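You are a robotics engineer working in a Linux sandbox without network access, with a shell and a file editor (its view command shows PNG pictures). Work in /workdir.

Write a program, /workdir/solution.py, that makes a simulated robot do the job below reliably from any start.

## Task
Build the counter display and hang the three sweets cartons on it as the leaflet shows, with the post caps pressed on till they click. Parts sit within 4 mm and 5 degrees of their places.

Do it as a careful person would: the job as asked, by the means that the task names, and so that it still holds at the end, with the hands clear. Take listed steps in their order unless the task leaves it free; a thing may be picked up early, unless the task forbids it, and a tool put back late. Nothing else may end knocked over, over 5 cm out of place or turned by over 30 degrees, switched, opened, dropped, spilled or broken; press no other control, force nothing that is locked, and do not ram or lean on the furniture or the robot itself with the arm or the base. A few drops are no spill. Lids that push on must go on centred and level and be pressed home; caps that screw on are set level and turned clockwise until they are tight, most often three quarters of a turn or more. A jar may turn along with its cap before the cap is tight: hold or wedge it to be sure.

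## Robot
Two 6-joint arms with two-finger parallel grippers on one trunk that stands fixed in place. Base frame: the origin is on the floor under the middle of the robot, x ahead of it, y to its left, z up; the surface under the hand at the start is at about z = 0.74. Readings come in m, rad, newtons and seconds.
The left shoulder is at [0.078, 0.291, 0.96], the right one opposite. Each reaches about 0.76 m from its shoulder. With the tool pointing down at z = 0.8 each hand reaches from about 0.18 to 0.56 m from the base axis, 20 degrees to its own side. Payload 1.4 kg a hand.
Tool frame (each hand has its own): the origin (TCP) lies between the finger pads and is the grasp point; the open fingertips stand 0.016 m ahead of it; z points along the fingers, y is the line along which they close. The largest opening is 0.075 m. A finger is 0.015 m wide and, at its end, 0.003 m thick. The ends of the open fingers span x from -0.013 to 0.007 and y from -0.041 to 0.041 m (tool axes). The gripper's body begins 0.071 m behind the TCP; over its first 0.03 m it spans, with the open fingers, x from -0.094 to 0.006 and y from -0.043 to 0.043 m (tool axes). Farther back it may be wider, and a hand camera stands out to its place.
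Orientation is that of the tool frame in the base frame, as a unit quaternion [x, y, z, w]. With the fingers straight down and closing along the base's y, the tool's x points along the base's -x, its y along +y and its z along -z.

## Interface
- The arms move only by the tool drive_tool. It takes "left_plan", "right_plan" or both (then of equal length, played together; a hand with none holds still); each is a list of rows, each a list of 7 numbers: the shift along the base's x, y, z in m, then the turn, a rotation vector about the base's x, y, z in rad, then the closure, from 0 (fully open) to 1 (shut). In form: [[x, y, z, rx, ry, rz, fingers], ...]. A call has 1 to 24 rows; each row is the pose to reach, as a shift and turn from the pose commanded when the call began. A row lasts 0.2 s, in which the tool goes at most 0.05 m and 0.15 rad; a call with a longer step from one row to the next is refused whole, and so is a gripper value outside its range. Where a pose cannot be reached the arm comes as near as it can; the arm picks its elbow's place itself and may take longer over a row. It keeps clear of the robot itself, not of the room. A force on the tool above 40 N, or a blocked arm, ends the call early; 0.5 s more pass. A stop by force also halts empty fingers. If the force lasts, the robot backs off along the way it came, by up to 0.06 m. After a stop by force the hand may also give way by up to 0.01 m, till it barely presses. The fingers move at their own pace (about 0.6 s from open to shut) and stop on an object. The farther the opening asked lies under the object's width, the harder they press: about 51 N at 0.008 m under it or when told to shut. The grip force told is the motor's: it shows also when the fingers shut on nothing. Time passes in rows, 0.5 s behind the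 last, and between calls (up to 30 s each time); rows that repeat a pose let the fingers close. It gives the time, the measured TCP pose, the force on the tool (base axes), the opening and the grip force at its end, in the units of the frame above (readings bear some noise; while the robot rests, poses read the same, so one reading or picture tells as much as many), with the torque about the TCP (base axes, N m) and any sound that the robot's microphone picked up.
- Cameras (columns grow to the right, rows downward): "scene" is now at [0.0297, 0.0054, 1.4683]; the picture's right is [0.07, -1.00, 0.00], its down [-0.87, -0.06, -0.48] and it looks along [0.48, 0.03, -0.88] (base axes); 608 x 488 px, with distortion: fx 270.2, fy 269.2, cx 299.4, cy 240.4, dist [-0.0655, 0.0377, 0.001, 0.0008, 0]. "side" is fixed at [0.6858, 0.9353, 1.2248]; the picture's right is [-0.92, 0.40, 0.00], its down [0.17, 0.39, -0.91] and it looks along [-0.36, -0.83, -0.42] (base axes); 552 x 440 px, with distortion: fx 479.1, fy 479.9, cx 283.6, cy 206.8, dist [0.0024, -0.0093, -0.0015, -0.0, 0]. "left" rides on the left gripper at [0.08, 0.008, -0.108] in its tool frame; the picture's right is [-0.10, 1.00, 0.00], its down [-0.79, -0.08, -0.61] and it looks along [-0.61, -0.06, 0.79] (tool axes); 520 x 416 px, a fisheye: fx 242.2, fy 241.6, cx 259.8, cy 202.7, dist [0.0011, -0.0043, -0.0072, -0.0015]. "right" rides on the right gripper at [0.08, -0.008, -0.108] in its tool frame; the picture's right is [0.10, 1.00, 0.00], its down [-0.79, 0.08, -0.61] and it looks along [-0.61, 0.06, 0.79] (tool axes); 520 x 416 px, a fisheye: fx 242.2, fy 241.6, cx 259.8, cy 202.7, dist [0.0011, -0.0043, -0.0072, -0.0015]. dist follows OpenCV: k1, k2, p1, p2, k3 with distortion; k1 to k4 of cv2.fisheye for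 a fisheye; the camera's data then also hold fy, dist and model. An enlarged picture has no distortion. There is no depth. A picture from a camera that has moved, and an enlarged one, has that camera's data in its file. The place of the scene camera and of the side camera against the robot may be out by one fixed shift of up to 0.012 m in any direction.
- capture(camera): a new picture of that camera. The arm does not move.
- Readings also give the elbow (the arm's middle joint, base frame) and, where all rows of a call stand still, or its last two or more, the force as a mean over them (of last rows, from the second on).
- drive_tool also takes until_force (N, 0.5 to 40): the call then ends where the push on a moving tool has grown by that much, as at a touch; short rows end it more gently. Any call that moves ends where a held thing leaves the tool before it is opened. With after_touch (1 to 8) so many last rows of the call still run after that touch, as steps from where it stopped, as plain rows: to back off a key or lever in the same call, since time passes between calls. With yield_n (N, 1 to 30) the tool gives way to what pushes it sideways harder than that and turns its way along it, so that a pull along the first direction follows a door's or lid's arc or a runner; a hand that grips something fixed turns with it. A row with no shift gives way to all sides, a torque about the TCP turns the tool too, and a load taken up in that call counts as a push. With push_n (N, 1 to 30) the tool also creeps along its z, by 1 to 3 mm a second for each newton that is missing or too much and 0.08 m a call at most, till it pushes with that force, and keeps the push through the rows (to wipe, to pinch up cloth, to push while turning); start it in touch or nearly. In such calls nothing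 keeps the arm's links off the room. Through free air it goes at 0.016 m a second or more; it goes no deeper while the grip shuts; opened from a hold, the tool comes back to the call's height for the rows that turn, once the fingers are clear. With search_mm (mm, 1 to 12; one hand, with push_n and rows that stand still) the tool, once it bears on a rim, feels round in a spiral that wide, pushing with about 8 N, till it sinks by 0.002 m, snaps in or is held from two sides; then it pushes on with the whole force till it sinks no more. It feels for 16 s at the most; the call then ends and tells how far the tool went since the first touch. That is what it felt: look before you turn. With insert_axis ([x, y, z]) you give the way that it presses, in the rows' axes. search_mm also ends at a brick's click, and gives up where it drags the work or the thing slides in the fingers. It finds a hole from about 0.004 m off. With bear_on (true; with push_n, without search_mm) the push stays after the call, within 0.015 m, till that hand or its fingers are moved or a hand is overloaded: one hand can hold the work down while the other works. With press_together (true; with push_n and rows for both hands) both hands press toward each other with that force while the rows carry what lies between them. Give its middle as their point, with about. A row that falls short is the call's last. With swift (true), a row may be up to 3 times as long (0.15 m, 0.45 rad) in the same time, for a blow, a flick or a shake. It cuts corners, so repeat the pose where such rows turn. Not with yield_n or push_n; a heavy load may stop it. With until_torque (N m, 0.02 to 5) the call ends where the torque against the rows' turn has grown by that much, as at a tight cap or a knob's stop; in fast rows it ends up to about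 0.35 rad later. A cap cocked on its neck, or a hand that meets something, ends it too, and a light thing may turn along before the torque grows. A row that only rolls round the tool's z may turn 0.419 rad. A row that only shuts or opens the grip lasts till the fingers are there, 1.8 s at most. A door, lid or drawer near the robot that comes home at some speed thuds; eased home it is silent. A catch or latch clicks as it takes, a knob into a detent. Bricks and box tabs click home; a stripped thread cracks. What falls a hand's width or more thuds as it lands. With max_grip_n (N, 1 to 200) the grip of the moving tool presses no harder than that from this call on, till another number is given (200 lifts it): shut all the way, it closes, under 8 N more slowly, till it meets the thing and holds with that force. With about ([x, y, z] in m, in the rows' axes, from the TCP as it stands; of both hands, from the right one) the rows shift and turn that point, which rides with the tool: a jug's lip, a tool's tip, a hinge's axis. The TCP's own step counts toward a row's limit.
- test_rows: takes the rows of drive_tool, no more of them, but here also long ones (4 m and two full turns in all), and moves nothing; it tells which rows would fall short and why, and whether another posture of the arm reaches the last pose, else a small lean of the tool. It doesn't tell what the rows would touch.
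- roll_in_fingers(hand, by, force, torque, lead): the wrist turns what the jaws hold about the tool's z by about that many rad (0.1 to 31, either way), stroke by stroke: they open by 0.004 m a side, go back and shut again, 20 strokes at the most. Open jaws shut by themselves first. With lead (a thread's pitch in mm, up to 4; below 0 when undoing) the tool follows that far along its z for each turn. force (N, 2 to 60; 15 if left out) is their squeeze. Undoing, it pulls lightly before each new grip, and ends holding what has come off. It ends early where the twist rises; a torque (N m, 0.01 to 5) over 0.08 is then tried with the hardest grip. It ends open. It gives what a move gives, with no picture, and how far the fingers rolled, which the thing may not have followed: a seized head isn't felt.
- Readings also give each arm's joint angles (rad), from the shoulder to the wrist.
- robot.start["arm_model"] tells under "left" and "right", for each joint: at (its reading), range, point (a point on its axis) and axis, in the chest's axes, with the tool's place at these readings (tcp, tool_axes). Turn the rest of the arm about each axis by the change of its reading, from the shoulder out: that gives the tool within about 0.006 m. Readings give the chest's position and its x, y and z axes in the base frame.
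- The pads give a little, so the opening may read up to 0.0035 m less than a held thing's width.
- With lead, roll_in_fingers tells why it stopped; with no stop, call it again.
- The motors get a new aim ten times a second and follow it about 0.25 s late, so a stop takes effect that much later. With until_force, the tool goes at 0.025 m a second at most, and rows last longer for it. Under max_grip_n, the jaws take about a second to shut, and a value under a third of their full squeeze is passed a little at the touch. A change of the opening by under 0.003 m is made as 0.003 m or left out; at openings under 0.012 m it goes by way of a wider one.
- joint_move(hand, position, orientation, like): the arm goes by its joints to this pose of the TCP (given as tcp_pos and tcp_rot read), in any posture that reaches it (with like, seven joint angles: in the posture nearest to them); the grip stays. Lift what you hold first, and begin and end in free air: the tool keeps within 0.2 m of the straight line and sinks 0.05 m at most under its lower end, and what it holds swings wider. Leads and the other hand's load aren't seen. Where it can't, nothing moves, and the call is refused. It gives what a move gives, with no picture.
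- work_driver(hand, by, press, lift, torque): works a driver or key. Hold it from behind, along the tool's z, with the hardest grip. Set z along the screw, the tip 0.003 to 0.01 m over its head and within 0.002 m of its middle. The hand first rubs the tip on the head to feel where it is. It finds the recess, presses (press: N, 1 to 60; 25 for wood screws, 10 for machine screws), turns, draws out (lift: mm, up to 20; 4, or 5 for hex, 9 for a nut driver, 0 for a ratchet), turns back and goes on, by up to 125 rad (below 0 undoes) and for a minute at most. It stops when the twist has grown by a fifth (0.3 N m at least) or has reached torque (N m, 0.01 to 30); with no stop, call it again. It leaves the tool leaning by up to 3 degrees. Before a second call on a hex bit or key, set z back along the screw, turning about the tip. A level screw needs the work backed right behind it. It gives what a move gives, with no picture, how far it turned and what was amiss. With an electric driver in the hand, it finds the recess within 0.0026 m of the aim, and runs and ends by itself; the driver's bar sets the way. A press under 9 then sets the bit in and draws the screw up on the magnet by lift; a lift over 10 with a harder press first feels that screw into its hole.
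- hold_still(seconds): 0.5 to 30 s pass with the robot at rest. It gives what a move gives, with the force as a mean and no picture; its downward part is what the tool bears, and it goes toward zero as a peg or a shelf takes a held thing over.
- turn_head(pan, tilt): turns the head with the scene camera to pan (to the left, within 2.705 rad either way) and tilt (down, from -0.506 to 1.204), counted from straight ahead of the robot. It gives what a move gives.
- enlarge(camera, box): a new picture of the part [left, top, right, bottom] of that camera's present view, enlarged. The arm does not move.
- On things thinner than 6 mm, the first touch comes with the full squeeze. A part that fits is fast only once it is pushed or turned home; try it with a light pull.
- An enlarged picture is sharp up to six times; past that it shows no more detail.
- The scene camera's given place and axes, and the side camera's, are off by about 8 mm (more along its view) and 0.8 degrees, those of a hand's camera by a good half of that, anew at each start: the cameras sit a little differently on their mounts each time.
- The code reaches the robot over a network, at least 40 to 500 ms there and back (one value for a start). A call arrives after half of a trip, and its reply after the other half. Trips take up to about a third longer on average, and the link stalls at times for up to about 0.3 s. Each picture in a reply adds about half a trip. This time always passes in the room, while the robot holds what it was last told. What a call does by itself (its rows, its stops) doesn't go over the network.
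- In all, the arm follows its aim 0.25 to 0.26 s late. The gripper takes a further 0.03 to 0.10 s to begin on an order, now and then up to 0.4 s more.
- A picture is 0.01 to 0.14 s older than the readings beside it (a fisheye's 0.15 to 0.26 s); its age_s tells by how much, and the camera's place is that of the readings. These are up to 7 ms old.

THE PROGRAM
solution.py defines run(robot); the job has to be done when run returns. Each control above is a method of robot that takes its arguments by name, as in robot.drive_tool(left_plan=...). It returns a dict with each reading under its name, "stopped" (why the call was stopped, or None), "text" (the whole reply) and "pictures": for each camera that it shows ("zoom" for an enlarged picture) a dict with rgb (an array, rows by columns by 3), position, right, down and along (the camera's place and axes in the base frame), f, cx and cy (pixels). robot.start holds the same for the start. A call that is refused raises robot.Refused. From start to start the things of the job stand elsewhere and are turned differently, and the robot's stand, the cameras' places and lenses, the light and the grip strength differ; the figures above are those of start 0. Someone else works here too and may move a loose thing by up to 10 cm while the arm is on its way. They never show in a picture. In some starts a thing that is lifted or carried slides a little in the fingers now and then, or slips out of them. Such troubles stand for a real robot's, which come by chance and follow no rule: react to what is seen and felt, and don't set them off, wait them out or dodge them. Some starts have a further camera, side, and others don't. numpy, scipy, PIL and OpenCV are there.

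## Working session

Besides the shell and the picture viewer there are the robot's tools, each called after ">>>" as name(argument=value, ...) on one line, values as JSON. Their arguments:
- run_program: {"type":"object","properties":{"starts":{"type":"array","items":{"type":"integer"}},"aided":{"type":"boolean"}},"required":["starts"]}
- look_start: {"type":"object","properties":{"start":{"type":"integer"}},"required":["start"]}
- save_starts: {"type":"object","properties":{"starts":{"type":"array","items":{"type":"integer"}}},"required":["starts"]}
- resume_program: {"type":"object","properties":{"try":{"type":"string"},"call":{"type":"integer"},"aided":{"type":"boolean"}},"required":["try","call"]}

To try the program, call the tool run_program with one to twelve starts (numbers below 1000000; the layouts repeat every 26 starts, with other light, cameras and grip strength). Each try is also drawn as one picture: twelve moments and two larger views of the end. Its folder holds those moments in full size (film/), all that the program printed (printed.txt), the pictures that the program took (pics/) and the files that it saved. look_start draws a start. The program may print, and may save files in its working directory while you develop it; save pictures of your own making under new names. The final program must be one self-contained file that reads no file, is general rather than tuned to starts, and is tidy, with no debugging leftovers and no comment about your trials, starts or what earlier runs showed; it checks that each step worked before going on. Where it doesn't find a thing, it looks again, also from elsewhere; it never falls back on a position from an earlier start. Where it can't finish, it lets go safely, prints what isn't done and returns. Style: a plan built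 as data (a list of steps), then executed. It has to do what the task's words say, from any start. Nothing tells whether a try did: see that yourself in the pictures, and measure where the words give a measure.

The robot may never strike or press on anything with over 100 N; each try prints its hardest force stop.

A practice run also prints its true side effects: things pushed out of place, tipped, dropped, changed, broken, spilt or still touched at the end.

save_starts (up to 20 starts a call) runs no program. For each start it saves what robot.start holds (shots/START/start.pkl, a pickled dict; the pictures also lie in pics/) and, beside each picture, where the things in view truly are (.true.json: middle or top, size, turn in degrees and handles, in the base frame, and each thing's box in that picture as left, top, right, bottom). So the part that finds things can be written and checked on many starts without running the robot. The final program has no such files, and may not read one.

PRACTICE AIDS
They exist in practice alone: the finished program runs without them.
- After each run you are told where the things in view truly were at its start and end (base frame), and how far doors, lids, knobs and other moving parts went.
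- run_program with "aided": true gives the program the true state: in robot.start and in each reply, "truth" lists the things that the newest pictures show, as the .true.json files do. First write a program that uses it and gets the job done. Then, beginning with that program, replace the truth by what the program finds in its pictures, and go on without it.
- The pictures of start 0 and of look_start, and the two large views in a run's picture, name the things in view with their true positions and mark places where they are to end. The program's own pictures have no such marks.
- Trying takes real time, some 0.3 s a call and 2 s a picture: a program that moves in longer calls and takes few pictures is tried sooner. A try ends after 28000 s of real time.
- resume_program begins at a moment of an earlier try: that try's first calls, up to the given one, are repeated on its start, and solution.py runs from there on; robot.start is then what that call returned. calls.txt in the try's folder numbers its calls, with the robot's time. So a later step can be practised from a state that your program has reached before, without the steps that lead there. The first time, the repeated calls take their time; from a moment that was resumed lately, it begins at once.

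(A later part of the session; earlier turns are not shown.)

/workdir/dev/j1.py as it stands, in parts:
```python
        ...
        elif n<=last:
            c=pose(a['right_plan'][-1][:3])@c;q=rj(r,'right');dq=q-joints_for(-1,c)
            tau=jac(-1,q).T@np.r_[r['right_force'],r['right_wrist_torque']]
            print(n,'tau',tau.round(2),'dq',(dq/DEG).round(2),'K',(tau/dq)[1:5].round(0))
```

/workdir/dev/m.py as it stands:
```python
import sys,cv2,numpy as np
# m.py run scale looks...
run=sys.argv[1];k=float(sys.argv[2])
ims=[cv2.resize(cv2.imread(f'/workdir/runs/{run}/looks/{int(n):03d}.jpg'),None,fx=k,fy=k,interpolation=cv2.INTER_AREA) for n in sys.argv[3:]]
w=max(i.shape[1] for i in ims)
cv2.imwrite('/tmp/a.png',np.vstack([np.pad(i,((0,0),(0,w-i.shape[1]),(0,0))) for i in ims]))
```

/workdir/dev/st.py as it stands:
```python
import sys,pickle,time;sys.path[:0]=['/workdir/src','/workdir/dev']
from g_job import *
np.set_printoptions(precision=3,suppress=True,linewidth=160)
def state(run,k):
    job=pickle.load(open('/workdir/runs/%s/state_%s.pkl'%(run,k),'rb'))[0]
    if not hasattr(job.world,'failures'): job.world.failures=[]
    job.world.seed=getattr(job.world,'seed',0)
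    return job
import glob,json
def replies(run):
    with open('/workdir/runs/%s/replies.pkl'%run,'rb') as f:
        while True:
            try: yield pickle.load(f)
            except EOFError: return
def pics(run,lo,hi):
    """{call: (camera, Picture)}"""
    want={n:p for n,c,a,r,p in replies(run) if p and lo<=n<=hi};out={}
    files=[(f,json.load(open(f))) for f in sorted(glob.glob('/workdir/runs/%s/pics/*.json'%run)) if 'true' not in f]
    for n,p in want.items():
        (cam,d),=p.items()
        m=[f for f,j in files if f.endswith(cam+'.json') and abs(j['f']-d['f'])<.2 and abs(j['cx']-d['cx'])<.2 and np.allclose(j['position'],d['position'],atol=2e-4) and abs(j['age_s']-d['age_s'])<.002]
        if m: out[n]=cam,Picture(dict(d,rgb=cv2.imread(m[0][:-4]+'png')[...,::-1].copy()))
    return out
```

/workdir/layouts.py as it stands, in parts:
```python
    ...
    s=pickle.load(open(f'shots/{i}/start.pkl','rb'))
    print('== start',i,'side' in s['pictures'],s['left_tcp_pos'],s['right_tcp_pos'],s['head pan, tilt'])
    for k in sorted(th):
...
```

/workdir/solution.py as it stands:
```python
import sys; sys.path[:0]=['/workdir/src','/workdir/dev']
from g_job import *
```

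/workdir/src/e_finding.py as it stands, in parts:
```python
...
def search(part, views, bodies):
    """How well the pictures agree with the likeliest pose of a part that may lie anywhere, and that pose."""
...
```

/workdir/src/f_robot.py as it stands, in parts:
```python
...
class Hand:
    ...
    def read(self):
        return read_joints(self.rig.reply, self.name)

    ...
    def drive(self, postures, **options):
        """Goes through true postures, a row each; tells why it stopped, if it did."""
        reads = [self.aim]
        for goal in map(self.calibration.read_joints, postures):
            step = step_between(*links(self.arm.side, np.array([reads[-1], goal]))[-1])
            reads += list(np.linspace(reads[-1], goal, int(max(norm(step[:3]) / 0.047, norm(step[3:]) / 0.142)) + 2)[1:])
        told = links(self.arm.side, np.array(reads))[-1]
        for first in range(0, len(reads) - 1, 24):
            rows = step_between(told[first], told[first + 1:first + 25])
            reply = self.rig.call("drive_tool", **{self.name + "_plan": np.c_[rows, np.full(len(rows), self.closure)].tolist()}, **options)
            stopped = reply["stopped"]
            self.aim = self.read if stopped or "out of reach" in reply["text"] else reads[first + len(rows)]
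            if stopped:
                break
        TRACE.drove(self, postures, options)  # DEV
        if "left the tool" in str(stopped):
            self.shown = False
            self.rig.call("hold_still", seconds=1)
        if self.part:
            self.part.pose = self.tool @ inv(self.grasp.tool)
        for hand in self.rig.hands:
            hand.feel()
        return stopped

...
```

>>> run_program(starts=[312,313,314,315,316,317,318,319,320,321,322,323], aided=true)

```text
start 312: the program ran to its end; ended at 924 s after 572 calls; force stops 0; side effects: none; picture: runs/032_start312/film.png
truly, at the start (base frame, m): grooved post middle [0.51, -0.15, 0.874], turned -90.0 degrees; grooved post middle [0.51, -0.24, 0.874], turned -90.0 degrees; plain pegboard middle [0.385, 0.395, 0.784], turned -90.0 degrees; notched pegboard middle [0.475, 0.395, 0.791], turned -90.0 degrees; header sign middle [0.295, 0.395, 0.774], turned -90.0 degrees; display hook middle [0.388, -0.14, 0.781], turned -90.0 degrees; red sweets carton middle [0.247, -0.093, 0.797], turned 167.0 degrees; display hook middle [0.388, -0.21, 0.781], turned -90.0 degrees; yellow sweets carton middle [0.225, -0.247, 0.797], turned -20.0 degrees; display hook middle [0.388, -0.28, 0.781], turned -90.0 degrees; pink sweets carton middle [0.265, -0.363, 0.797], turned 104.0 degrees; post cap middle [0.212, 0.353, 0.757], turned 118.0 degrees; post cap middle [0.521, 0.086, 0.757], turned 89.0 degrees; stand board middle [0.385, 0.08, 0.769], turned -90.0 degrees; stand foot middle [0.415, 0.08, 0.771], turned -90.0 degrees
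truly, at the end (base frame, m): grooved post middle [0.44, 0.2, 0.884], turned -90.0 degrees; grooved post middle [0.44, -0.04, 0.884], turned -90.0 degrees; plain pegboard middle [0.441, 0.08, 0.829], turned -90.0 degrees; notched pegboard middle [0.44, 0.08, 0.906], turned -90.0 degrees; header sign middle [0.439, 0.08, 0.974], turned 90.0 degrees; display hook middle [0.412, 0.151, 0.922], turned -90.0 degrees; red sweets carton middle [0.404, 0.151, 0.872], turned -91.0 degrees; display hook middle [0.412, 0.08, 0.922], turned -90.0 degrees; yellow sweets carton middle [0.42, 0.08, 0.873], turned 89.0 degrees; display hook middle [0.412, 0.01, 0.922], turned -90.0 degrees; pink sweets carton middle [0.403, 0.01, 0.872], turned -90.0 degrees; post cap middle [0.44, 0.2, 1.009], turned -90.0 degrees; post cap middle [0.44, -0.04, 1.009], turned 90.0 degrees
Setback: the yellow carton is no longer in its place.
Setback: the yellow carton is not where it was.
Setback: there is no way to get at the yellow carton.
Setback: there is no way to get at the yellow carton.
Setback: there is no way to get at the yellow carton.
Setback: there is no way to get at the yellow carton.
Setback: there is no way to get at the yellow carton.
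Setback: there is no way to get at the yellow carton.
Not done: the yellow carton onto the middle hook.

start 313: the program ran to its end; ended at 778 s after 555 calls; force stops 0; side effects: none; picture: runs/032_start313/film.png
truly, at the start (base frame, m): grooved post middle [0.56, -0.15, 0.874], turned -90.0 degrees; grooved post middle [0.56, -0.24, 0.874], turned -90.0 degrees; plain pegboard middle [0.435, 0.395, 0.784], turned -90.0 degrees; notched pegboard middle [0.525, 0.395, 0.791], turned -90.0 degrees; header sign middle [0.345, 0.395, 0.774], turned -90.0 degrees; display hook middle [0.438, -0.14, 0.781], turned -90.0 degrees; red sweets carton middle [0.295, 0.19, 0.797], turned 35.0 degrees; display hook middle [0.438, -0.21, 0.781], turned -90.0 degrees; yellow sweets carton middle [0.351, -0.086, 0.797], turned 58.0 degrees; display hook middle [0.438, -0.28, 0.781], turned -90.0 degrees; pink sweets carton middle [0.42, -0.447, 0.757], turned 17.0 degrees; post cap middle [0.299, 0.426, 0.757], turned -103.0 degrees; post cap middle [0.288, -0.047, 0.757], turned -104.0 degrees; stand board middle [0.435, 0.08, 0.769], turned -90.0 degrees; stand foot middle [0.465, 0.08, 0.771], turned -90.0 degrees
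truly, at the end (base frame, m): grooved post middle [0.489, 0.2, 0.884], turned -90.0 degrees; grooved post middle [0.489, -0.04, 0.884], turned -90.0 degrees; plain pegboard middle [0.49, 0.08, 0.829], turned -90.0 degrees; notched pegboard middle [0.489, 0.081, 0.906], turned -90.0 degrees; header sign middle [0.487, 0.081, 0.974], turned -90.0 degrees; display hook middle [0.461, 0.152, 0.922], turned -90.0 degrees; red sweets carton middle [0.452, 0.152, 0.872], turned -89.0 degrees; display hook middle [0.461, 0.081, 0.922], turned -90.0 degrees; yellow sweets carton middle [0.453, 0.081, 0.872], turned 90.0 degrees; display hook middle [0.461, 0.011, 0.922], turned -90.0 degrees; pink sweets carton middle [0.453, 0.011, 0.872], turned 90.0 degrees; post cap middle [0.488, 0.201, 1.009], turned 91.0 degrees; post cap middle [0.487, -0.04, 1.009], turned 90.0 degrees
Setback: the sign has turned too far in the fingers.

start 314: the program ran to its end; ended at 766 s after 554 calls; force stops 0; side effects: none; picture: runs/032_start314/film.png
truly, at the start (base frame, m): grooved post middle [0.61, -0.15, 0.874], turned -90.0 degrees; grooved post middle [0.61, -0.24, 0.874], turned -90.0 degrees; plain pegboard middle [0.485, 0.395, 0.784], turned -90.0 degrees; notched pegboard middle [0.575, 0.395, 0.791], turned -90.0 degrees; header sign middle [0.395, 0.395, 0.774], turned -90.0 degrees; display hook middle [0.488, -0.14, 0.781], turned -90.0 degrees; red sweets carton middle [0.41, 0.144, 0.797], turned -95.0 degrees; display hook middle [0.488, -0.21, 0.781], turned -90.0 degrees; yellow sweets carton middle [0.741, -0.229, 0.757], turned 74.0 degrees; display hook middle [0.488, -0.28, 0.781], turned -90.0 degrees; pink sweets carton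 middle [0.357, -0.115, 0.797], turned -62.0 degrees; post cap middle [0.407, -0.018, 0.757], turned -99.0 degrees; post cap middle [0.366, -0.178, 0.757], turned -135.0 degrees; stand board middle [0.485, 0.08, 0.769], turned -90.0 degrees; stand foot middle [0.515, 0.08, 0.771], turned -90.0 degrees
truly, at the end (base frame, m): grooved post middle [0.539, 0.2, 0.884], turned -90.0 degrees; grooved post middle [0.539, -0.04, 0.884], turned -90.0 degrees; plain pegboard middle [0.54, 0.079, 0.829], turned -90.0 degrees; notched pegboard middle [0.539, 0.081, 0.906], turned -90.0 degrees; header sign middle [0.538, 0.081, 0.974], turned -90.0 degrees; display hook middle [0.511, 0.151, 0.922], turned -90.0 degrees; red sweets carton middle [0.503, 0.15, 0.872], turned -90.0 degrees; display hook middle [0.511, 0.082, 0.922], turned -90.0 degrees; yellow sweets carton middle [0.503, 0.082, 0.872], turned 89.0 degrees; display hook middle [0.511, 0.011, 0.922], turned -90.0 degrees; pink sweets carton middle [0.502, 0.01, 0.872], turned -91.0 degrees; post cap middle [0.539, 0.2, 1.009], turned -90.0 degrees; post cap middle [0.539, -0.04, 1.009], turned -90.0 degrees

start 315: the program ran to its end; ended at 944 s after 568 calls; force stops 0; side effects: none; picture: runs/032_start315/film.png
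truly, at the start (base frame, m): grooved post middle [0.61, -0.15, 0.874], turned -90.0 degrees; grooved post middle [0.61, -0.24, 0.874], turned -90.0 degrees; plain pegboard middle [0.485, 0.395, 0.784], turned -90.0 degrees; notched pegboard middle [0.575, 0.395, 0.791], turned -90.0 degrees; header sign middle [0.395, 0.395, 0.774], turned -90.0 degrees; display hook middle [0.488, -0.14, 0.781], turned -90.0 degrees; red sweets carton middle [0.32, -0.336, 0.797], turned 100.0 degrees; display hook middle [0.488, -0.21, 0.781], turned -90.0 degrees; yellow sweets carton middle [0.409, -0.287, 0.797], turned -116.0 degrees; display hook middle [0.488, -0.28, 0.781], turned -90.0 degrees; pink sweets carton middle [0.362, -0.038, 0.797], turned 61.0 degrees; post cap middle [0.348, 0.436, 0.757], turned 10.0 degrees; post cap middle [0.664, -0.127, 0.757], turned -67.0 degrees
truly, at the end (base frame, m): grooved post middle [0.539, 0.2, 0.884], turned -90.0 degrees; grooved post middle [0.54, -0.04, 0.884], turned -89.0 degrees; plain pegboard middle [0.54, 0.08, 0.829], turned 90.0 degrees; notched pegboard middle [0.539, 0.081, 0.906], turned -90.0 degrees; header sign middle [0.539, 0.081, 0.974], turned 90.0 degrees; display hook middle [0.511, 0.151, 0.922], turned -90.0 degrees; red sweets carton middle [0.503, 0.151, 0.872], turned 90.0 degrees; display hook middle [0.511, 0.08, 0.922], turned -90.0 degrees; yellow sweets carton middle [0.503, 0.08, 0.872], turned -91.0 degrees; display hook middle [0.511, 0.01, 0.922], turned -90.0 degrees; pink sweets carton middle [0.502, 0.01, 0.872], turned 91.0 degrees; post cap middle [0.539, 0.2, 1.009], turned -90.0 degrees; post cap middle [0.539, -0.04, 1.009], turned -88.0 degrees
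Setback: the right hand did not get hold of the plain pegboard.
Setback: the right hand did not get hold of the plain pegboard.
Setback: the sign slipped out of the left hand.

start 316: the program ran to its end; ended at 788 s after 523 calls; force stops 0; side effects: none; picture: runs/032_start316/film.png
truly, at the start (base frame, m): grooved post middle [0.51, -0.3, 0.874], turned -90.0 degrees; grooved post middle [0.51, -0.39, 0.874], turned -90.0 degrees; plain pegboard middle [0.385, 0.245, 0.784], turned -90.0 degrees; notched pegboard middle [0.475, 0.245, 0.791], turned -90.0 degrees; header sign middle [0.295, 0.245, 0.774], turned -90.0 degrees; display hook middle [0.388, -0.29, 0.781], turned -90.0 degrees; red sweets carton middle [0.448, -0.501, 0.797], turned -118.0 degrees; display hook middle [0.388, -0.36, 0.781], turned -90.0 degrees; yellow sweets carton middle [0.537, -0.199, 0.797], turned 106.0 degrees; display hook middle [0.388, -0.43, 0.781], turned -90.0 degrees; pink sweets carton middle [0.315, -0.51, 0.797], turned -65.0 degrees; post cap middle [0.245, -0.064, 0.757], turned -176.0 degrees; post cap middle [0.256, -0.179, 0.757], turned 92.0 degrees; stand board middle [0.385, -0.07, 0.769], turned -90.0 degrees; stand foot middle [0.415, -0.07, 0.771], turned -90.0 degrees; leaflet middle [0.695, 0.258, 0.873], turned -89.0 degrees
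truly, at the end (base frame, m): grooved post middle [0.439, 0.05, 0.884], turned -90.0 degrees; grooved post middle [0.439, -0.19, 0.884], turned -90.0 degrees; plain pegboard middle [0.44, -0.07, 0.829], turned 90.0 degrees; notched pegboard middle [0.438, -0.07, 0.906], turned -90.0 degrees; header sign middle [0.437, -0.07, 0.974], turned -90.0 degrees; display hook middle [0.41, 0.0, 0.922], turned -90.0 degrees; red sweets carton middle [0.402, 0.0, 0.872], turned -88.0 degrees; display hook middle [0.41, -0.07, 0.922], turned -90.0 degrees; yellow sweets carton middle [0.402, -0.07, 0.872], turned 92.0 degrees; display hook middle [0.41, -0.14, 0.922], turned -90.0 degrees; pink sweets carton middle [0.404, -0.14, 0.872], turned -89.0 degrees; post cap middle [0.437, 0.05, 1.009], turned -89.0 degrees; post cap middle [0.437, -0.19, 1.009], turned 90.0 degrees; orange lead middle [0.49, 0.574, 0.743]
Setback: the cap is not where it was.

start 317: the program ran to its end; ended at 830 s after 529 calls; force stops 0; side effects: none; picture: runs/032_start317/film.png
truly, at the start (base frame, m): grooved post middle [0.51, -0.15, 0.874], turned -90.0 degrees; grooved post middle [0.51, -0.24, 0.874], turned -90.0 degrees; plain pegboard middle [0.385, 0.395, 0.784], turned -90.0 degrees; notched pegboard middle [0.475, 0.395, 0.791], turned -90.0 degrees; header sign middle [0.295, 0.395, 0.774], turned -90.0 degrees; display hook middle [0.388, -0.14, 0.781], turned -90.0 degrees; red sweets carton middle [0.284, -0.366, 0.797], turned 105.0 degrees; display hook middle [0.388, -0.21, 0.781], turned -90.0 degrees; yellow sweets carton middle [0.224, -0.274, 0.797], turned -35.0 degrees; display hook middle [0.388, -0.28, 0.781], turned -90.0 degrees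; pink sweets carton middle [0.502, -0.313, 0.797], turned -97.0 degrees; post cap middle [0.289, 0.23, 0.757], turned 118.0 degrees; post cap middle [0.218, 0.153, 0.757], turned -113.0 degrees; stand board middle [0.385, 0.08, 0.769], turned -90.0 degrees; stand foot middle [0.415, 0.08, 0.771], turned -90.0 degrees
truly, at the end (base frame, m): grooved post middle [0.439, 0.2, 0.884], turned -90.0 degrees; grooved post middle [0.439, -0.04, 0.884], turned -90.0 degrees; plain pegboard middle [0.44, 0.08, 0.829], turned 90.0 degrees; notched pegboard middle [0.439, 0.081, 0.906], turned -90.0 degrees; header sign middle [0.438, 0.081, 0.974], turned 90.0 degrees; display hook middle [0.411, 0.151, 0.922], turned -90.0 degrees; red sweets carton middle [0.404, 0.151, 0.872], turned 90.0 degrees; display hook middle [0.411, 0.081, 0.922], turned -90.0 degrees; yellow sweets carton middle [0.405, 0.081, 0.872], turned 91.0 degrees; display hook middle [0.411, 0.01, 0.922], turned -90.0 degrees; pink sweets carton middle [0.403, 0.01, 0.872], turned -89.0 degrees; post cap middle [0.438, 0.2, 1.009], turned -90.0 degrees; post cap middle [0.438, -0.04, 1.009], turned 90.0 degrees

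start 318: the program ran to its end; ended at 938 s after 554 calls; force stops 0; side effects: none; picture: runs/032_start318/film.png
truly, at the start (base frame, m): grooved post middle [0.51, -0.15, 0.874], turned -90.0 degrees; grooved post middle [0.51, -0.24, 0.874], turned -90.0 degrees; plain pegboard middle [0.385, 0.395, 0.784], turned -90.0 degrees; notched pegboard middle [0.475, 0.395, 0.791], turned -90.0 degrees; header sign middle [0.295, 0.395, 0.774], turned -90.0 degrees; display hook middle [0.388, -0.14, 0.781], turned -90.0 degrees; red sweets carton middle [0.274, 0.002, 0.797], turned -139.0 degrees; display hook middle [0.388, -0.21, 0.781], turned -90.0 degrees; yellow sweets carton middle [0.291, -0.078, 0.797], turned -61.0 degrees; display hook middle [0.388, -0.28, 0.781], turned -90.0 degrees; pink sweets carton middle [0.267, -0.353, 0.797], turned 2.0 degrees; post cap middle [0.213, -0.083, 0.757], turned -140.0 degrees; post cap middle [0.581, -0.02, 0.752], turned -79.0 degrees; stand board middle [0.385, 0.08, 0.769], turned -90.0 degrees; stand foot middle [0.415, 0.08, 0.771], turned -90.0 degrees
truly, at the end (base frame, m): grooved post middle [0.439, 0.201, 0.884], turned -90.0 degrees; grooved post middle [0.439, -0.04, 0.884], turned -90.0 degrees; plain pegboard middle [0.44, 0.08, 0.829], turned 90.0 degrees; notched pegboard middle [0.439, 0.082, 0.906], turned -90.0 degrees; header sign middle [0.438, 0.082, 0.974], turned 90.0 degrees; display hook middle [0.411, 0.152, 0.922], turned -90.0 degrees; red sweets carton middle [0.402, 0.152, 0.872], turned 90.0 degrees; display hook middle [0.411, 0.081, 0.922], turned -90.0 degrees; yellow sweets carton middle [0.402, 0.082, 0.872], turned 90.0 degrees; display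 hook middle [0.411, 0.012, 0.922], turned -90.0 degrees; pink sweets carton middle [0.405, 0.012, 0.872], turned 90.0 degrees; post cap middle [0.438, 0.202, 1.009], turned 90.0 degrees; post cap middle [0.438, -0.04, 1.009], turned -90.0 degrees

start 319: the program ran to its end; ended at 1285 s after 757 calls; force stops 0; side effects: none; picture: runs/032_start319/film.png
truly, at the start (base frame, m): grooved post middle [0.51, -0.15, 0.874], turned -90.0 degrees; grooved post middle [0.51, -0.24, 0.874], turned -90.0 degrees; plain pegboard middle [0.385, 0.395, 0.784], turned -90.0 degrees; notched pegboard middle [0.475, 0.395, 0.791], turned -90.0 degrees; header sign middle [0.295, 0.395, 0.774], turned -90.0 degrees; display hook middle [0.388, -0.14, 0.781], turned -90.0 degrees; red sweets carton middle [0.246, -0.052, 0.797], turned 55.0 degrees; display hook middle [0.388, -0.21, 0.781], turned -90.0 degrees; yellow sweets carton middle [0.357, -0.326, 0.797], turned 6.0 degrees; display hook middle [0.388, -0.28, 0.781], turned -90.0 degrees; pink sweets carton middle [0.525, -0.316, 0.797], turned -159.0 degrees; post cap middle [0.187, 0.374, 0.752], turned 87.0 degrees; post cap middle [0.479, -0.196, 0.757], turned -37.0 degrees; stand board middle [0.385, 0.08, 0.769], turned -90.0 degrees; stand foot middle [0.415, 0.08, 0.771], turned -90.0 degrees
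truly, at the end (base frame, m): grooved post middle [0.438, 0.2, 0.884], turned -90.0 degrees; grooved post middle [0.438, -0.04, 0.884], turned -90.0 degrees; plain pegboard middle [0.439, 0.079, 0.829], turned 90.0 degrees; notched pegboard middle [0.437, 0.081, 0.906], turned -90.0 degrees; header sign middle [0.436, 0.08, 0.974], turned 90.0 degrees; display hook middle [0.409, 0.152, 0.922], turned -90.0 degrees; red sweets carton middle [0.4, 0.151, 0.871], turned -88.0 degrees; display hook middle [0.409, 0.082, 0.922], turned -90.0 degrees; yellow sweets carton middle [0.4, 0.082, 0.871], turned 90.0 degrees; display hook middle [0.409, 0.012, 0.922], turned -90.0 degrees; pink sweets carton middle [0.406, 0.012, 0.872], turned -90.0 degrees; post cap middle [0.435, 0.2, 1.009], turned 90.0 degrees; post cap middle [0.435, -0.04, 1.009], turned -90.0 degrees
Setback: no free way for the right arm.
Setback: the cap slipped out of the right hand.
Setback: the cap slipped out of the right hand.
Setback: the cap slipped out of the right hand.

start 320: the program ran to its end; ended at 730 s after 515 calls; force stops 0; side effects: none; picture: runs/032_start320/film.png
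truly, at the start (base frame, m): grooved post middle [0.61, -0.1, 0.874], turned -90.0 degrees; grooved post middle [0.61, -0.19, 0.874], turned -90.0 degrees; plain pegboard middle [0.485, 0.445, 0.784], turned -90.0 degrees; notched pegboard middle [0.575, 0.445, 0.791], turned -90.0 degrees; header sign middle [0.395, 0.445, 0.774], turned -90.0 degrees; display hook middle [0.488, -0.09, 0.781], turned -90.0 degrees; red sweets carton middle [0.403, -0.08, 0.797], turned -18.0 degrees; display hook middle [0.488, -0.16, 0.781], turned -90.0 degrees; yellow sweets carton middle [0.393, 0.054, 0.797], turned -150.0 degrees; display hook middle [0.488, -0.23, 0.781], turned -90.0 degrees; pink sweets carton middle [0.571, -0.28, 0.797], turned 152.0 degrees; post cap middle [0.371, -0.025, 0.757], turned -91.0 degrees; post cap middle [0.301, 0.246, 0.755], turned 53.0 degrees; stand board middle [0.485, 0.13, 0.769], turned -90.0 degrees; stand foot middle [0.515, 0.13, 0.771], turned -90.0 degrees
truly, at the end (base frame, m): grooved post middle [0.539, 0.25, 0.884], turned -90.0 degrees; grooved post middle [0.539, 0.01, 0.884], turned -90.0 degrees; plain pegboard middle [0.54, 0.13, 0.829], turned -90.0 degrees; notched pegboard middle [0.539, 0.131, 0.906], turned -90.0 degrees; header sign middle [0.538, 0.13, 0.974], turned -90.0 degrees; display hook middle [0.511, 0.201, 0.922], turned -90.0 degrees; red sweets carton middle [0.503, 0.202, 0.872], turned 89.0 degrees; display hook middle [0.511, 0.131, 0.922], turned -90.0 degrees; yellow sweets carton middle [0.502, 0.131, 0.872], turned -90.0 degrees; display hook middle [0.511, 0.061, 0.922], turned -90.0 degrees; pink sweets carton middle [0.503, 0.061, 0.872], turned 90.0 degrees; post cap middle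 [0.539, 0.011, 1.009], turned -90.0 degrees; post cap middle [0.539, 0.25, 1.009], turned 90.0 degrees

start 321: the program ran to its end; ended at 1476 s after 783 calls; force stops 0; side effects: none; picture: runs/032_start321/film.png
truly, at the start (base frame, m): grooved post middle [0.61, -0.25, 0.874], turned -90.0 degrees; grooved post middle [0.61, -0.34, 0.874], turned -90.0 degrees; plain pegboard middle [0.485, 0.295, 0.784], turned -90.0 degrees; notched pegboard middle [0.575, 0.295, 0.791], turned -90.0 degrees; header sign middle [0.395, 0.295, 0.774], turned -90.0 degrees; display hook middle [0.488, -0.24, 0.781], turned -90.0 degrees; red sweets carton middle [0.5, -0.461, 0.797], turned -157.0 degrees; display hook middle [0.488, -0.31, 0.781], turned -90.0 degrees; yellow sweets carton middle [0.394, -0.281, 0.797], turned -23.0 degrees; display hook middle [0.488, -0.38, 0.781], turned -90.0 degrees; pink sweets carton middle [0.361, -0.469, 0.797], turned -75.0 degrees; post cap middle [0.624, 0.025, 0.757], turned -149.0 degrees; post cap middle [0.411, -0.143, 0.757], turned 12.0 degrees; stand board middle [0.485, -0.02, 0.769], turned -90.0 degrees; stand foot middle [0.515, -0.02, 0.771], turned -90.0 degrees
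truly, at the end (base frame, m): grooved post middle [0.539, 0.103, 0.884], turned -95.0 degrees; grooved post middle [0.517, -0.136, 0.884], turned -95.0 degrees; plain pegboard middle [0.528, -0.016, 0.829], turned -95.0 degrees; notched pegboard middle [0.528, -0.016, 0.906], turned -96.0 degrees; header sign middle [0.527, -0.016, 0.974], turned 84.0 degrees; display hook middle [0.507, 0.057, 0.922], turned -96.0 degrees; red sweets carton middle [0.5, -0.461, 0.797], turned -157.0 degrees; display hook middle [0.5, -0.013, 0.922], turned -96.0 degrees; yellow sweets carton middle [0.394, -0.281, 0.797], turned -23.0 degrees; display hook middle [0.493, -0.083, 0.922], turned -96.0 degrees; pink sweets carton middle [0.361, -0.469, 0.797], turned -75.0 degrees; post cap middle [0.539, 0.103, 1.009], turned -95.0 degrees; post cap middle [0.576, -0.129, 0.763], turned 65.0 degrees
Setback: the cap is not where it was.
Setback: the cap did not click.
Setback: the cap did not click.
Setback: the cap has turned too far in the fingers.
Setback: the cap is not where it was.
Setback: the cap is not where it was.
Setback: the cap is not where it was.
Setback: the cap is not where it was.
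Setback: there is no way to get at the cap.
Setback: there is no way to get at the cap.
Not done: the right cap onto its post.
Not done: the right cap pressed till it clicks.
Not done: the red carton onto the left hook.
Not done: the yellow carton onto the middle hook.
Not done: the pink carton onto the right hook.

start 322: the program ran to its end; ended at 889 s after 582 calls; force stops 0; side effects: none; picture: runs/032_start322/film.png
truly, at the start (base frame, m): grooved post middle [0.56, -0.2, 0.874], turned -90.0 degrees; grooved post middle [0.56, -0.29, 0.874], turned -90.0 degrees; plain pegboard middle [0.435, 0.345, 0.784], turned -90.0 degrees; notched pegboard middle [0.525, 0.345, 0.791], turned -90.0 degrees; header sign middle [0.345, 0.345, 0.774], turned -90.0 degrees; display hook middle [0.438, -0.19, 0.781], turned -90.0 degrees; red sweets carton middle [0.287, -0.082, 0.797], turned -38.0 degrees; display hook middle [0.438, -0.26, 0.781], turned -90.0 degrees; yellow sweets carton middle [0.587, -0.122, 0.797], turned 20.0 degrees; display hook middle [0.438, -0.33, 0.781], turned -90.0 degrees; pink sweets carton middle [0.589, -0.368, 0.797], turned -62.0 degrees; post cap middle [0.285, 0.301, 0.757], turned 132.0 degrees; post cap middle [0.271, -0.008, 0.757], turned -90.0 degrees; stand board middle [0.435, 0.03, 0.769], turned -90.0 degrees; stand foot middle [0.465, 0.03, 0.771], turned -90.0 degrees
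truly, at the end (base frame, m): grooved post middle [0.489, 0.15, 0.884], turned -90.0 degrees; grooved post middle [0.489, -0.09, 0.884], turned -90.0 degrees; plain pegboard middle [0.49, 0.03, 0.829], turned 90.0 degrees; notched pegboard middle [0.489, 0.031, 0.906], turned -90.0 degrees; header sign middle [0.488, 0.031, 0.974], turned -90.0 degrees; display hook middle [0.461, 0.102, 0.922], turned -90.0 degrees; red sweets carton middle [0.452, 0.102, 0.872], turned 91.0 degrees; display hook middle [0.461, 0.032, 0.922], turned -90.0 degrees; yellow sweets carton middle [0.454, 0.032, 0.872], turned 90.0 degrees; display hook middle [0.461, -0.039, 0.922], turned -90.0 degrees; pink sweets carton middle [0.452, -0.039, 0.872], turned -89.0 degrees; post cap middle [0.488, 0.15, 1.009], turned -89.0 degrees; post cap middle [0.488, -0.09, 1.009], turned 90.0 degrees
Setback: the hook slipped out of the right hand.
Setback: the sign slipped out of the left hand.

start 323: the program ran to its end; ended at 310 s after 202 calls; force stops 0; side effects: none; picture: runs/032_start323/film.png
truly, at the start (base frame, m): grooved post middle [0.51, -0.3, 0.874], turned -90.0 degrees; grooved post middle [0.51, -0.39, 0.874], turned -90.0 degrees; plain pegboard middle [0.385, 0.245, 0.784], turned -90.0 degrees; notched pegboard middle [0.475, 0.245, 0.791], turned -90.0 degrees; header sign middle [0.295, 0.245, 0.774], turned -90.0 degrees; display hook middle [0.388, -0.29, 0.781], turned -90.0 degrees; red sweets carton middle [0.292, -0.179, 0.797], turned 69.0 degrees; display hook middle [0.388, -0.36, 0.781], turned -90.0 degrees; yellow sweets carton middle [0.332, -0.485, 0.797], turned -40.0 degrees; display hook middle [0.388, -0.43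, 0.781], turned -90.0 degrees; pink sweets carton middle [0.468, -0.472, 0.797], turned 131.0 degrees; post cap middle [0.258, 0.202, 0.757], turned -128.0 degrees; post cap middle [0.537, -0.163, 0.757], turned -102.0 degrees; orange lead middle [0.49, 0.574, 0.743]
truly, at the end (base frame, m): grooved post middle [0.44, 0.05, 0.884], turned -90.0 degrees; grooved post middle [0.44, -0.19, 0.884], turned -90.0 degrees; plain pegboard middle [0.268, -0.071, 0.752], turned 72.0 degrees; notched pegboard middle [0.475, 0.245, 0.791], turned -90.0 degrees; header sign middle [0.295, 0.245, 0.774], turned -90.0 degrees; display hook middle [0.388, -0.29, 0.781], turned -90.0 degrees; red sweets carton middle [0.292, -0.179, 0.797], turned 69.0 degrees; display hook middle [0.388, -0.36, 0.781], turned -90.0 degrees; yellow sweets carton middle [0.332, -0.485, 0.797], turned -40.0 degrees; display hook middle [0.388, -0.43, 0.781], turned -90.0 degrees; pink sweets carton middle [0.468, -0.472, 0.797], turned 131.0 degrees; post cap middle [0.258, 0.202, 0.757], turned -128.0 degrees; post cap middle [0.537, -0.163, 0.757], turned -102.0 degrees; orange lead middle [0.49, 0.574, 0.743]
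Setback: the plain pegboard is not to be made out in the right hand.
Setback: the plain pegboard is not to be made out in the right hand.
Setback: there is no way to get at the plain pegboard.
Setback: there is no way to get at the plain pegboard.
Setback: there is no way to get at the plain pegboard.
Setback: there is no way to get at the plain pegboard.
Setback: there is no way to get at the plain pegboard.
Setback: there is no way to get at the plain pegboard.
Not done: the plain pegboard into the grooves.
Not done: the notched pegboard into the grooves.
Not done: the left hook into its notch.
Not done: the middle hook into its notch.
Not done: the right hook into its notch.
Not done: the sign into the grooves.
Not done: the left cap onto its post.
Not done: the left cap pressed till it clicks.
Not done: the right cap onto its post.
Not done: the right cap pressed till it clicks.
Not done: the red carton onto the left hook.
Not done: the yellow carton onto the middle hook.
Not done: the pink carton onto the right hook.
```

```bash
cd /workdir; grep -v "miss\|MEM" runs/032_start323/trace.txt | sed -n '/STATE 2 /,$p' | cut -c1-230 | head -70
```

```text
[94 146/280] STATE 2 call 94
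[95 146/283] leg plain pegboard 6.9 left at [0.0, 61.0, 64.0] z [0.0, -0.0, -1.0] w6 -> air [-92.0, 81.0, 221.0]
[100 156/296] look029 l m0.56/476 cam[0.7 -0.3 -0.3 0.1 -0.2 -0.1] | plain q0.63 d[-0.1 -0.4 -0.1 -0.4 -0.1 0.0] ERR[-0.1, -0.4, -0.1] yaw0 tilt 0/0
[101 160/299]    drive left 7 {'until_force': 12} F [-1.1, 1.1, -0.1] w 0.0185 0.0 
[102 162/302]    drive left 1 {'max_grip_n': 50.0} F [0.2, 1.0, 2.7] w 0.0053 57.1 
[106 164/312] look030 l m0.60/626 cam[-0.6 0.1 0.6 0.0 0.1 -0.1] | plain q0.59 d[-1.0 0.1 0.2 0.3 -0.2 -0.2] ERR[-0.1, -0.4, 0.4] yaw-0 tilt 0/0
[106 164/312] leg plain pegboard 6.9 left at [0.0, 61.0, 64.0] z [0.0, -0.0, -1.0] w6 -> air [-92.0, 81.0, 221.0]
[111 173/328] look031 l m0.61/568 cam[0.5 -0.1 1.3 0.2 0.2 0.1] | plain q0.50 d[-0.1 -0.1 -5.7 3.7 0.3 0.1] ERR[0.8, -0.5, -0.7] yaw0 tilt 50/50
[116 183/348] look032 r m0.63/316 cam[-0.4 0.4 0.3 0.3 -0.0 -0.0] | plain q0.59 d[-0.0 0.1 -0.2 0.2 0.1 -0.3] ERR[0.9, -0.7, -0.7] yaw0 tilt 50/50
[117 188/353]    drive right 7 {'until_force': 12} F [-1.2, 0.7, 0.6] w 0.0747 0.1 
[118 190/355]    drive right 1 {'max_grip_n': 25.0} F [-0.2, 0.3, -0.9] w 0.0684 20.1 
[124 197/371] look033 r m0.62/409 cam[-0.8 1.2 -0.2 -0.0 -0.1 -0.2] | plain q0.55 d[0.0 2.2 0.6 -0.1 -0.2 -0.5] ERR[0.4, -0.2, -0.0] yaw-0 tilt 50/50
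[124 197/372] leg plain pegboard 0.6 right at [2.0, -4.0, 35.0] z [-0.94, 0.25, -0.23] w69 -> grooves plain [25.0, 0.0, 45.0]
[128 202/382] look034 r m0.54/320 cam[0.2 1.5 -0.1 -0.2 -0.2 -0.0] | plain q0.51 d[-1.1 2.4 0.9 -1.0 0.7 1.5] ERR[2.5, -2.6, 1.2] yaw1 tilt 1/5 | post q0.64 d[-0.5 -0.2 -0.0 0.1 -0.2 0.2] ERR[-0.5, -0.2, 0.3] yaw0 tilt 0/0 | post 
[134 208/393] look035 r m0.61/320 cam[0.3 1.1 0.1 -0.0 -0.1 -0.0] | plain q0.72 d[1.5 -1.6 -0.8 0.9 4.7 -1.2] ERR[1.4, -0.7, -0.7] yaw0 tilt 5/5 | post q0.62 d[-0.2 -0.1 -0.0 0.0 -0.1 0.0] ERR[-0.7, -0.3, 0.3] yaw0 tilt 0/0 | post
[138 211/402] look036 r m0.61/316 cam[0.7 1.3 0.4 -0.2 -0.0 -0.1] | plain q0.68 d[-0.3 -0.1 -0.3 0.2 0.3 -0.3] ERR[2.0, -0.1, -1.0] yaw-0 tilt 1/0 | post q0.57 d[0.0 -0.3 -0.0 0.1 -0.0 0.1] ERR[-0.7, -0.6, 0.3] yaw0 tilt 0/0 | pos
[140 215/407] probe 1.1
[141 220/418] probe 1.5
[142 225/430] probe 4.7
[146 227/438] look037 r m0.61/318 cam[0.2 0.2 0.3 0.1 -0.1 -0.0] | plain q0.67 d[1.3 -0.4 0.9 0.7 1.4 -0.7] ERR[0.7, -0.0, -0.3] yaw0 tilt 2/2 | post q0.56 d[0.1 -0.2 0.0 0.0 -0.0 0.1] ERR[-0.6, -0.8, 0.3] yaw0 tilt 0/0 | post q0.
[150 234/448] probe 12.0
[151 236/452]    drive right 18 {'until_force': 10} F [-2.4, -0.5, 3.7] w 0.0564 22.0 stopped in row 2 (right hand): the force on the tool changed by as much as was asked; the commanded pose now lies on the row's line, as far alon
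[151 236/452] entered 202.3 short 0
[154 238/461] look038 r m0.45/277 cam[1.6 -0.0 2.0 -0.3 0.2 0.2] | plain q0.16 d[-4.3 0.9 -3.4 -1.0 0.2 3.0] ERR[16.2, -3.5, -6.2] yaw3 tilt 4/31 | post q0.49 d[-1.4 0.7 -0.0 -0.3 -0.6 0.1] ERR[0.0, -2.1, -7.7] yaw1 tilt 1/2 | pos
[156 238/466] look039 r m0.25/266 cam[0.1 1.3 -0.3 -0.3 -0.0 0.1] | plain q0.11 d[7.6 -10.4 2.5 0.7 -0.2 -5.2] ERR[16.3, -3.4, -6.3] yaw5 tilt 2/43 | post q0.27 d[0.7 -0.7 -0.0 0.2 0.2 0.0] ERR[-2.0, -0.1, 0.3] yaw1 tilt 1/0 | pos
[156 238/467] holds 0.06 0.34 [ -4.  18. -15.   2.   2.  -6.]
[158 238/474] look040 r m0.56/271 cam[0.7 0.8 0.5 -0.1 -0.1 -0.0] | plain q0.08 d[0.3 -0.0 0.1 0.2 -0.0 -1.2] ERR[16.8, -2.9, -5.5] yaw5 tilt 1/44 | post q0.61 d[1.2 -1.0 -0.0 0.4 0.4 0.2] ERR[-0.8, -1.1, 0.3] yaw1 tilt 1/0 | post
[160 238/478] look041 r m0.55/273 cam[0.5 0.7 0.6 -0.1 -0.1 -0.0] | plain q0.06 d[0.7 0.0 0.5 0.2 -0.0 -0.1] ERR[16.8, -2.9, -5.5] yaw5 tilt 1/44 | post q0.61 d[0.0 -0.2 0.0 0.1 -0.0 0.1] ERR[-0.8, -1.3, 0.3] yaw1 tilt 1/0 | post 
[160 238/478] TROUBLE the plain pegboard is not to be made out in the right hand 
[161 238/480] kit 0.56 0.57 [-0.8 -0.2  0.   0.   0.  -0.1]
[162 238/483] leg plain pegboard 8.3 right at [0.0, -4.0, 34.0] z [-0.91, 0.23, -0.35] w69 -> air [-96.0, 178.0, 153.0]
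[162 238/483] lift clear 25 [-0.0028  0.0168]
[163 247/486]    drive right 3 {'until_force': 15} F [0.5, -0.5, -1.1] w 0.036 21.5 
[167 252/497] look042 r m0.47/419 cam[-0.1 1.1 0.2 0.2 0.2 -0.1] | plain q0.07 d[0.1 -0.7 0.3 0.9 -0.6 -4.1] ERR[-3.3, 15.7, -4.5] yaw6 tilt 34/55
[170 252/504] look043 r m0.46/458 cam[0.1 0.7 -0.1 0.1 0.1 -0.1] | plain q0.07 d[-23.5 -2.9 -10.0 -3.7 3.3 8.0] ERR[-3.5, 15.5, -4.3] yaw6 tilt 34/55
[170 252/507] holds 0.04 0.32 [-12.  -7.   2. -54. -24. -55.]
[173 252/516] look044 r m0.47/416 cam[0.1 0.4 -0.1 0.0 0.1 -0.0] | plain q0.05 d[2.9 -0.7 0.7 0.7 1.0 -2.5] ERR[-3.6, 15.3, -3.5] yaw6 tilt 34/55
[176 252/522] look045 r m0.47/414 cam[0.1 0.3 -0.1 0.0 0.1 -0.0] | plain q0.06 d[-0.5 0.4 -0.5 1.2 -0.3 -4.1] ERR[-3.6, 16.2, -3.5] yaw6 tilt 34/56
[176 252/522] TROUBLE the plain pegboard is not to be made out in the right hand 
[177 252/524] kit 0.51 0.53 [-1.2  0.   0.   0.  -0.  -0.1]
[179 270/537]    drive right 8 {'until_force': 5} F [0.9, -0.2, 2.3] w 0.0359 22.0 stopped in row 6 (right hand): the force on the tool changed by as much as was asked; the commanded pose now lies on the row's line, as far along a
[181 275/544]    drive right 6 {'until_force': 8} F [-0.5, -0.4, 0.3] w 0.0749 0.1 
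[192 284/571] found plain pegboard [-146.0, -1.0, 3.0] ERR[1.4, -0.0, -0.5] yaw-1 tilt 96/90 v0.86 m0.70(t96) v0.86 m0.70(t83) v0.82 m0.54(t89)
[192 284/574] TROUBLE there is no way to get at the plain pegboard 
[193 284/580] kit 0.51 0.51 [ 0.2 -0.1  0.  -0.  -0.   0. ]
[194 284/585] TROUBLE there is no way to get at the plain pegboard 
[195 284/588] kit 0.51 0.50 [ 0.2 -0.1  0.  -0.   0.   0. ]
[196 284/593] TROUBLE there is no way to get at the plain pegboard 
[197 284/596] kit 0.51 0.50 [ 0.1 -0.1  0.  -0.   0.   0. ]
[198 284/602] TROUBLE there is no way to get at the plain pegboard 
[199 284/606] kit 0.51 0.51 [ 0.2 -0.1  0.  -0.  -0.   0. ]
[200 284/610] TROUBLE there is no way to get at the plain pegboard 
[201 284/613] kit 0.51 0.51 [ 0.2 -0.1  0.  -0.   0.   0. ]
[202 284/618] TROUBLE there is no way to get at the plain pegboard 
```

```bash
cd /workdir/dev; python3 m.py 032_start323 0.5 36 37 38 | head -3; grep "miss" ../runs/032_start323/trace.txt | sed -n '/^\[13[5-9]/,/^\[152/p' | cut -c1-200 | head -20; python3 - <<'E' | cut -c1-250 | head -40
from st import *
for n,c,a,r,p in replies('032_start323'):
    if 133<=n<=154 and c=='drive_tool':
        t=[t for t in r.get('truth') or [] if t['name']=='plain pegboard']
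        print(n,len(a['right_plan']),r['right_tcp_pos'],r['right_force'],r['right_width'],r['right_finger_force'],r.get('heard'),t and (t[0]['centre'],t[0]['yaw'],t[0]['tilt']))
E
```

```text
[135 211/396]       miss r 3 [-0.2, -0.1, -0.9] [-0.1, -0.0, -0.0] dq [0.03, 0.04, 0.22, -0.27, 0.1, -0.08]
[139 214/404]       miss r 2 [-0.1, -0.1, -0.8] [0.1, -0.1, -0.1] dq [0.01, 0.06, 0.12, -0.15, 0.08, 0.13]
[140 215/407]       miss r 4 [0.4, -2.2, 10.5] [-0.1, -1.7, -0.9] dq [-0.04, -0.52, -0.38, -0.8, 1.65, -0.93]
[141 220/418]       miss r 20 [0.5, -2.8, 7.0] [-1.7, -0.2, -0.4] dq [-0.16, -0.24, -0.61, 0.8, 0.96, -1.51]
[142 225/430]       miss r 20 [0.5, -2.6, 4.4] [-1.4, -0.2, -0.1] dq [-0.16, -0.29, 0.07, -0.22, 0.67, -1.62]
[143 227/433]       miss r 4 [1.2, -1.3, -1.0] [-0.3, -0.1, -0.1] dq [-0.21, 0.06, 0.35, -0.66, 0.08, -0.56]
[147 230/440]       miss r 2 [-0.3, 0.9, 1.3] [0.6, -0.1, -0.2] dq [0.08, 0.04, -0.52, 0.58, -0.02, 0.76]
[148 231/442]       miss r 2 [-0.1, 0.3, 1.3] [0.3, 0.0, -0.2] dq [0.02, 0.04, -0.52, 0.69, -0.02, 0.53]
[149 232/444]       miss r 2 [0.2, 0.6, -1.1] [-0.3, 0.2, 0.2] dq [0.02, 0.15, -0.0, 0.01, -0.13, -0.27]
[150 234/448]       miss r 4 [0.1, 0.1, -0.1] [-0.1, 0.2, 0.2] dq [-0.04, -0.07, -0.02, 0.17, -0.29, -0.12]
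[151 236/452]       miss r 18 [0.1, -1.1, 202.0] [-0.0, -2.9, -1.2] dq [-0.2, -26.86, -11.39, 34.79, 2.4, -2.04]
[152 238/456]       miss r 4 [-4.4, 3.0, -17.7] [0.4, 4.5, 2.2] dq [0.08, 0.15, 0.39, 3.49, -4.26, 1.97]
135 3 [0.435, -0.0671, 1.0589] [0.1, -0.4, -0.4] 0.0667 21.0 None ([0.437, -0.07, 1.055], 90.0, 0)
139 2 [0.4346, -0.0678, 1.0595] [-0.3, 0.3, -1.5] 0.0667 20.7 None ([0.437, -0.07, 1.055], 90.0, 0)
140 4 [0.4354, -0.0702, 1.0465] [-0.3, 0.1, 5.5] 0.0667 20.5 None ([0.438, -0.073, 1.044], 89.0, 2)
141 20 [0.4355, -0.0703, 1.0426] [-1.2, -0.7, 0.5] 0.0662 20.2 None ([0.438, -0.075, 1.04], 89.0, 3)
142 20 [0.4352, -0.07, 1.041] [-0.3, -1.3, 0.7] 0.066 21.6 None ([0.438, -0.075, 1.038], 89.0, 3)
143 4 [0.4362, -0.0689, 1.0597] [-0.3, -0.8, -1.7] 0.066 21.4 None ([0.439, -0.073, 1.056], 89.0, 2)
147 2 [0.4355, -0.0658, 1.0602] [-1.4, -2.8, -1.3] 0.066 21.5 None ([0.438, -0.07, 1.057], 90.0, 1)
148 2 [0.4358, -0.066, 1.0603] [-0.3, -0.9, -1.1] 0.066 21.6 None ([0.438, -0.07, 1.057], 90.0, 0)
149 2 [0.4363, -0.0663, 1.0588] [-0.4, 0.8, 0.9] 0.066 22.1 None ([0.439, -0.07, 1.055], 91.0, 0)
150 4 [0.4358, -0.0661, 1.0351] [-0.9, 0.6, -0.3] 0.058 19.0 None ([0.431, -0.07, 1.034], 90.0, 15)
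151 18 [0.4353, -0.0671, 1.0344] [-2.4, -0.5, 3.7] 0.0564 22.0 None ([0.43, -0.07, 1.034], 89.0, 20)
152 4 [0.432, -0.0632, 1.0416] [-0.9, 1.9, -5.6] 0.0445 15.4 None ([0.421, -0.066, 1.043], 90.0, 27)
```

View /tmp/a.png

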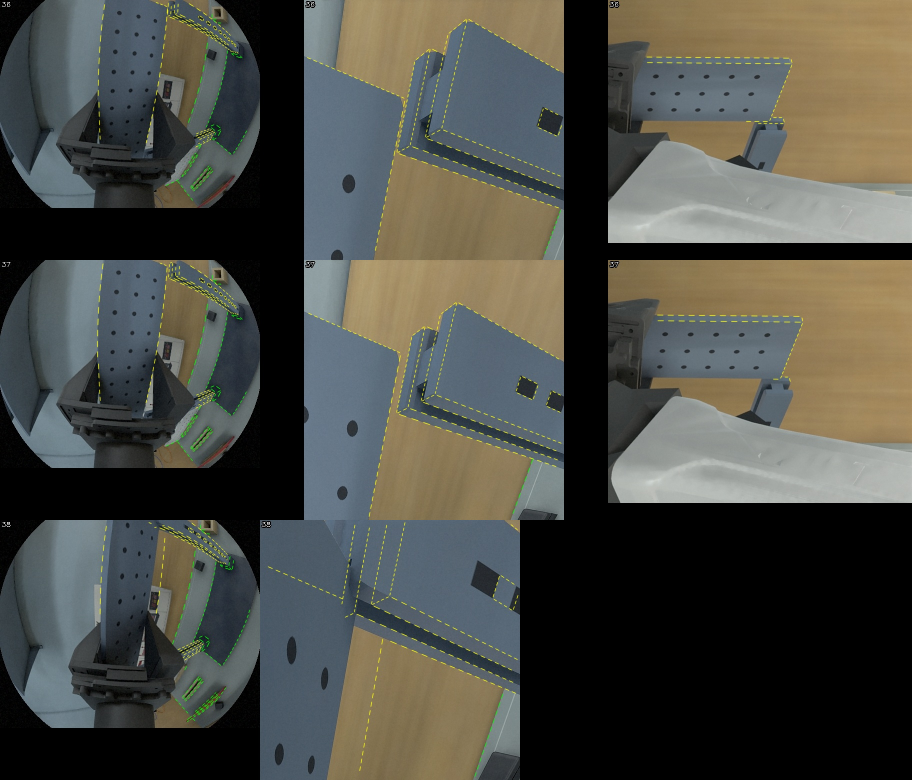

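```bash
cd /workdir; python3 - <<'E' | head -90
import glob,re
import numpy as np
rows=[]
for f in sorted(glob.glob('runs/0[23]*/trace.txt')):
    if 'drop' in open(f[:-9]+'solution.py').read()[:300]: continue
    L=[l for l in open(f) if 'miss' not in l and 'MEM' not in l]
    for i,l in enumerate(L):
        m=re.search(r'leg (plain pegboard|sign) ([\d.]+) (\w+) at (\[.*?\]) z (\[.*?\]) w(\d+) -> grooves',l)
        if m and int(m[6])>40 and 'max_grip' in ''.join(L[max(0,i-4):i]):
            w0=[float(x) for s in L[max(0,i-4):i] if 'max_grip' in s for x in re.findall(r' w ([\d.]+)',s)][-1]
            seg=[]
            for s in L[i+1:i+40]:
                if 'STATE' in s or 'TROUBLE' in s or 'leg' in s: break
                seg.append(s)
            ws=[float(x) for s in seg for x in re.findall(r' w ([\d.]+)',s)]
            z=eval(m[5]);rows.append((m[1][:5],round(np.degrees(np.arcsin(z[2]))),w0,min(ws) if ws else np.nan,sum('probe' in s for s in seg),'TROUBLE' in s,f[5:-10],m[3],m[4]))
for kind in('plain','sign'):
  for lo,hi in((-20,-10),(-10,-3),(-3,3),(3,10),(10,20)):
    r=[x for x in rows if x[0].startswith(kind) and lo<=x[1]<hi]
    if r: print(kind,lo,hi,len(r),'loss mm',sorted(round(1000*(x[2]-x[3]),1) for x in r if x[3]==x[3])[::-1][:14],'probes>1:',sum(x[4]>1 for x in r),'trouble',[x[6] for x in r if x[5]])
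E
```

```text
plain -20 -10 19 loss mm [31.3, 12.0, 0.5, 0.2, 0.2, 0.0, 0.0, 0.0, 0.0, 0.0, 0.0, 0.0, 0.0, 0.0] probes>1: 8 trouble ['028_start299', '032_start323']
plain -10 -3 29 loss mm [23.9, 0.3, 0.2, 0.2, 0.0, 0.0, 0.0, 0.0, 0.0, 0.0, 0.0, 0.0, 0.0, 0.0] probes>1: 14 trouble ['026_start287']
plain -3 3 4 loss mm [0.0, 0.0, 0.0, 0.0] probes>1: 1 trouble []
sign -3 3 15 loss mm [0.4, 0.0, 0.0, 0.0, 0.0, 0.0, 0.0, 0.0, 0.0, 0.0, 0.0, 0.0, 0.0, 0.0] probes>1: 7 trouble []
```

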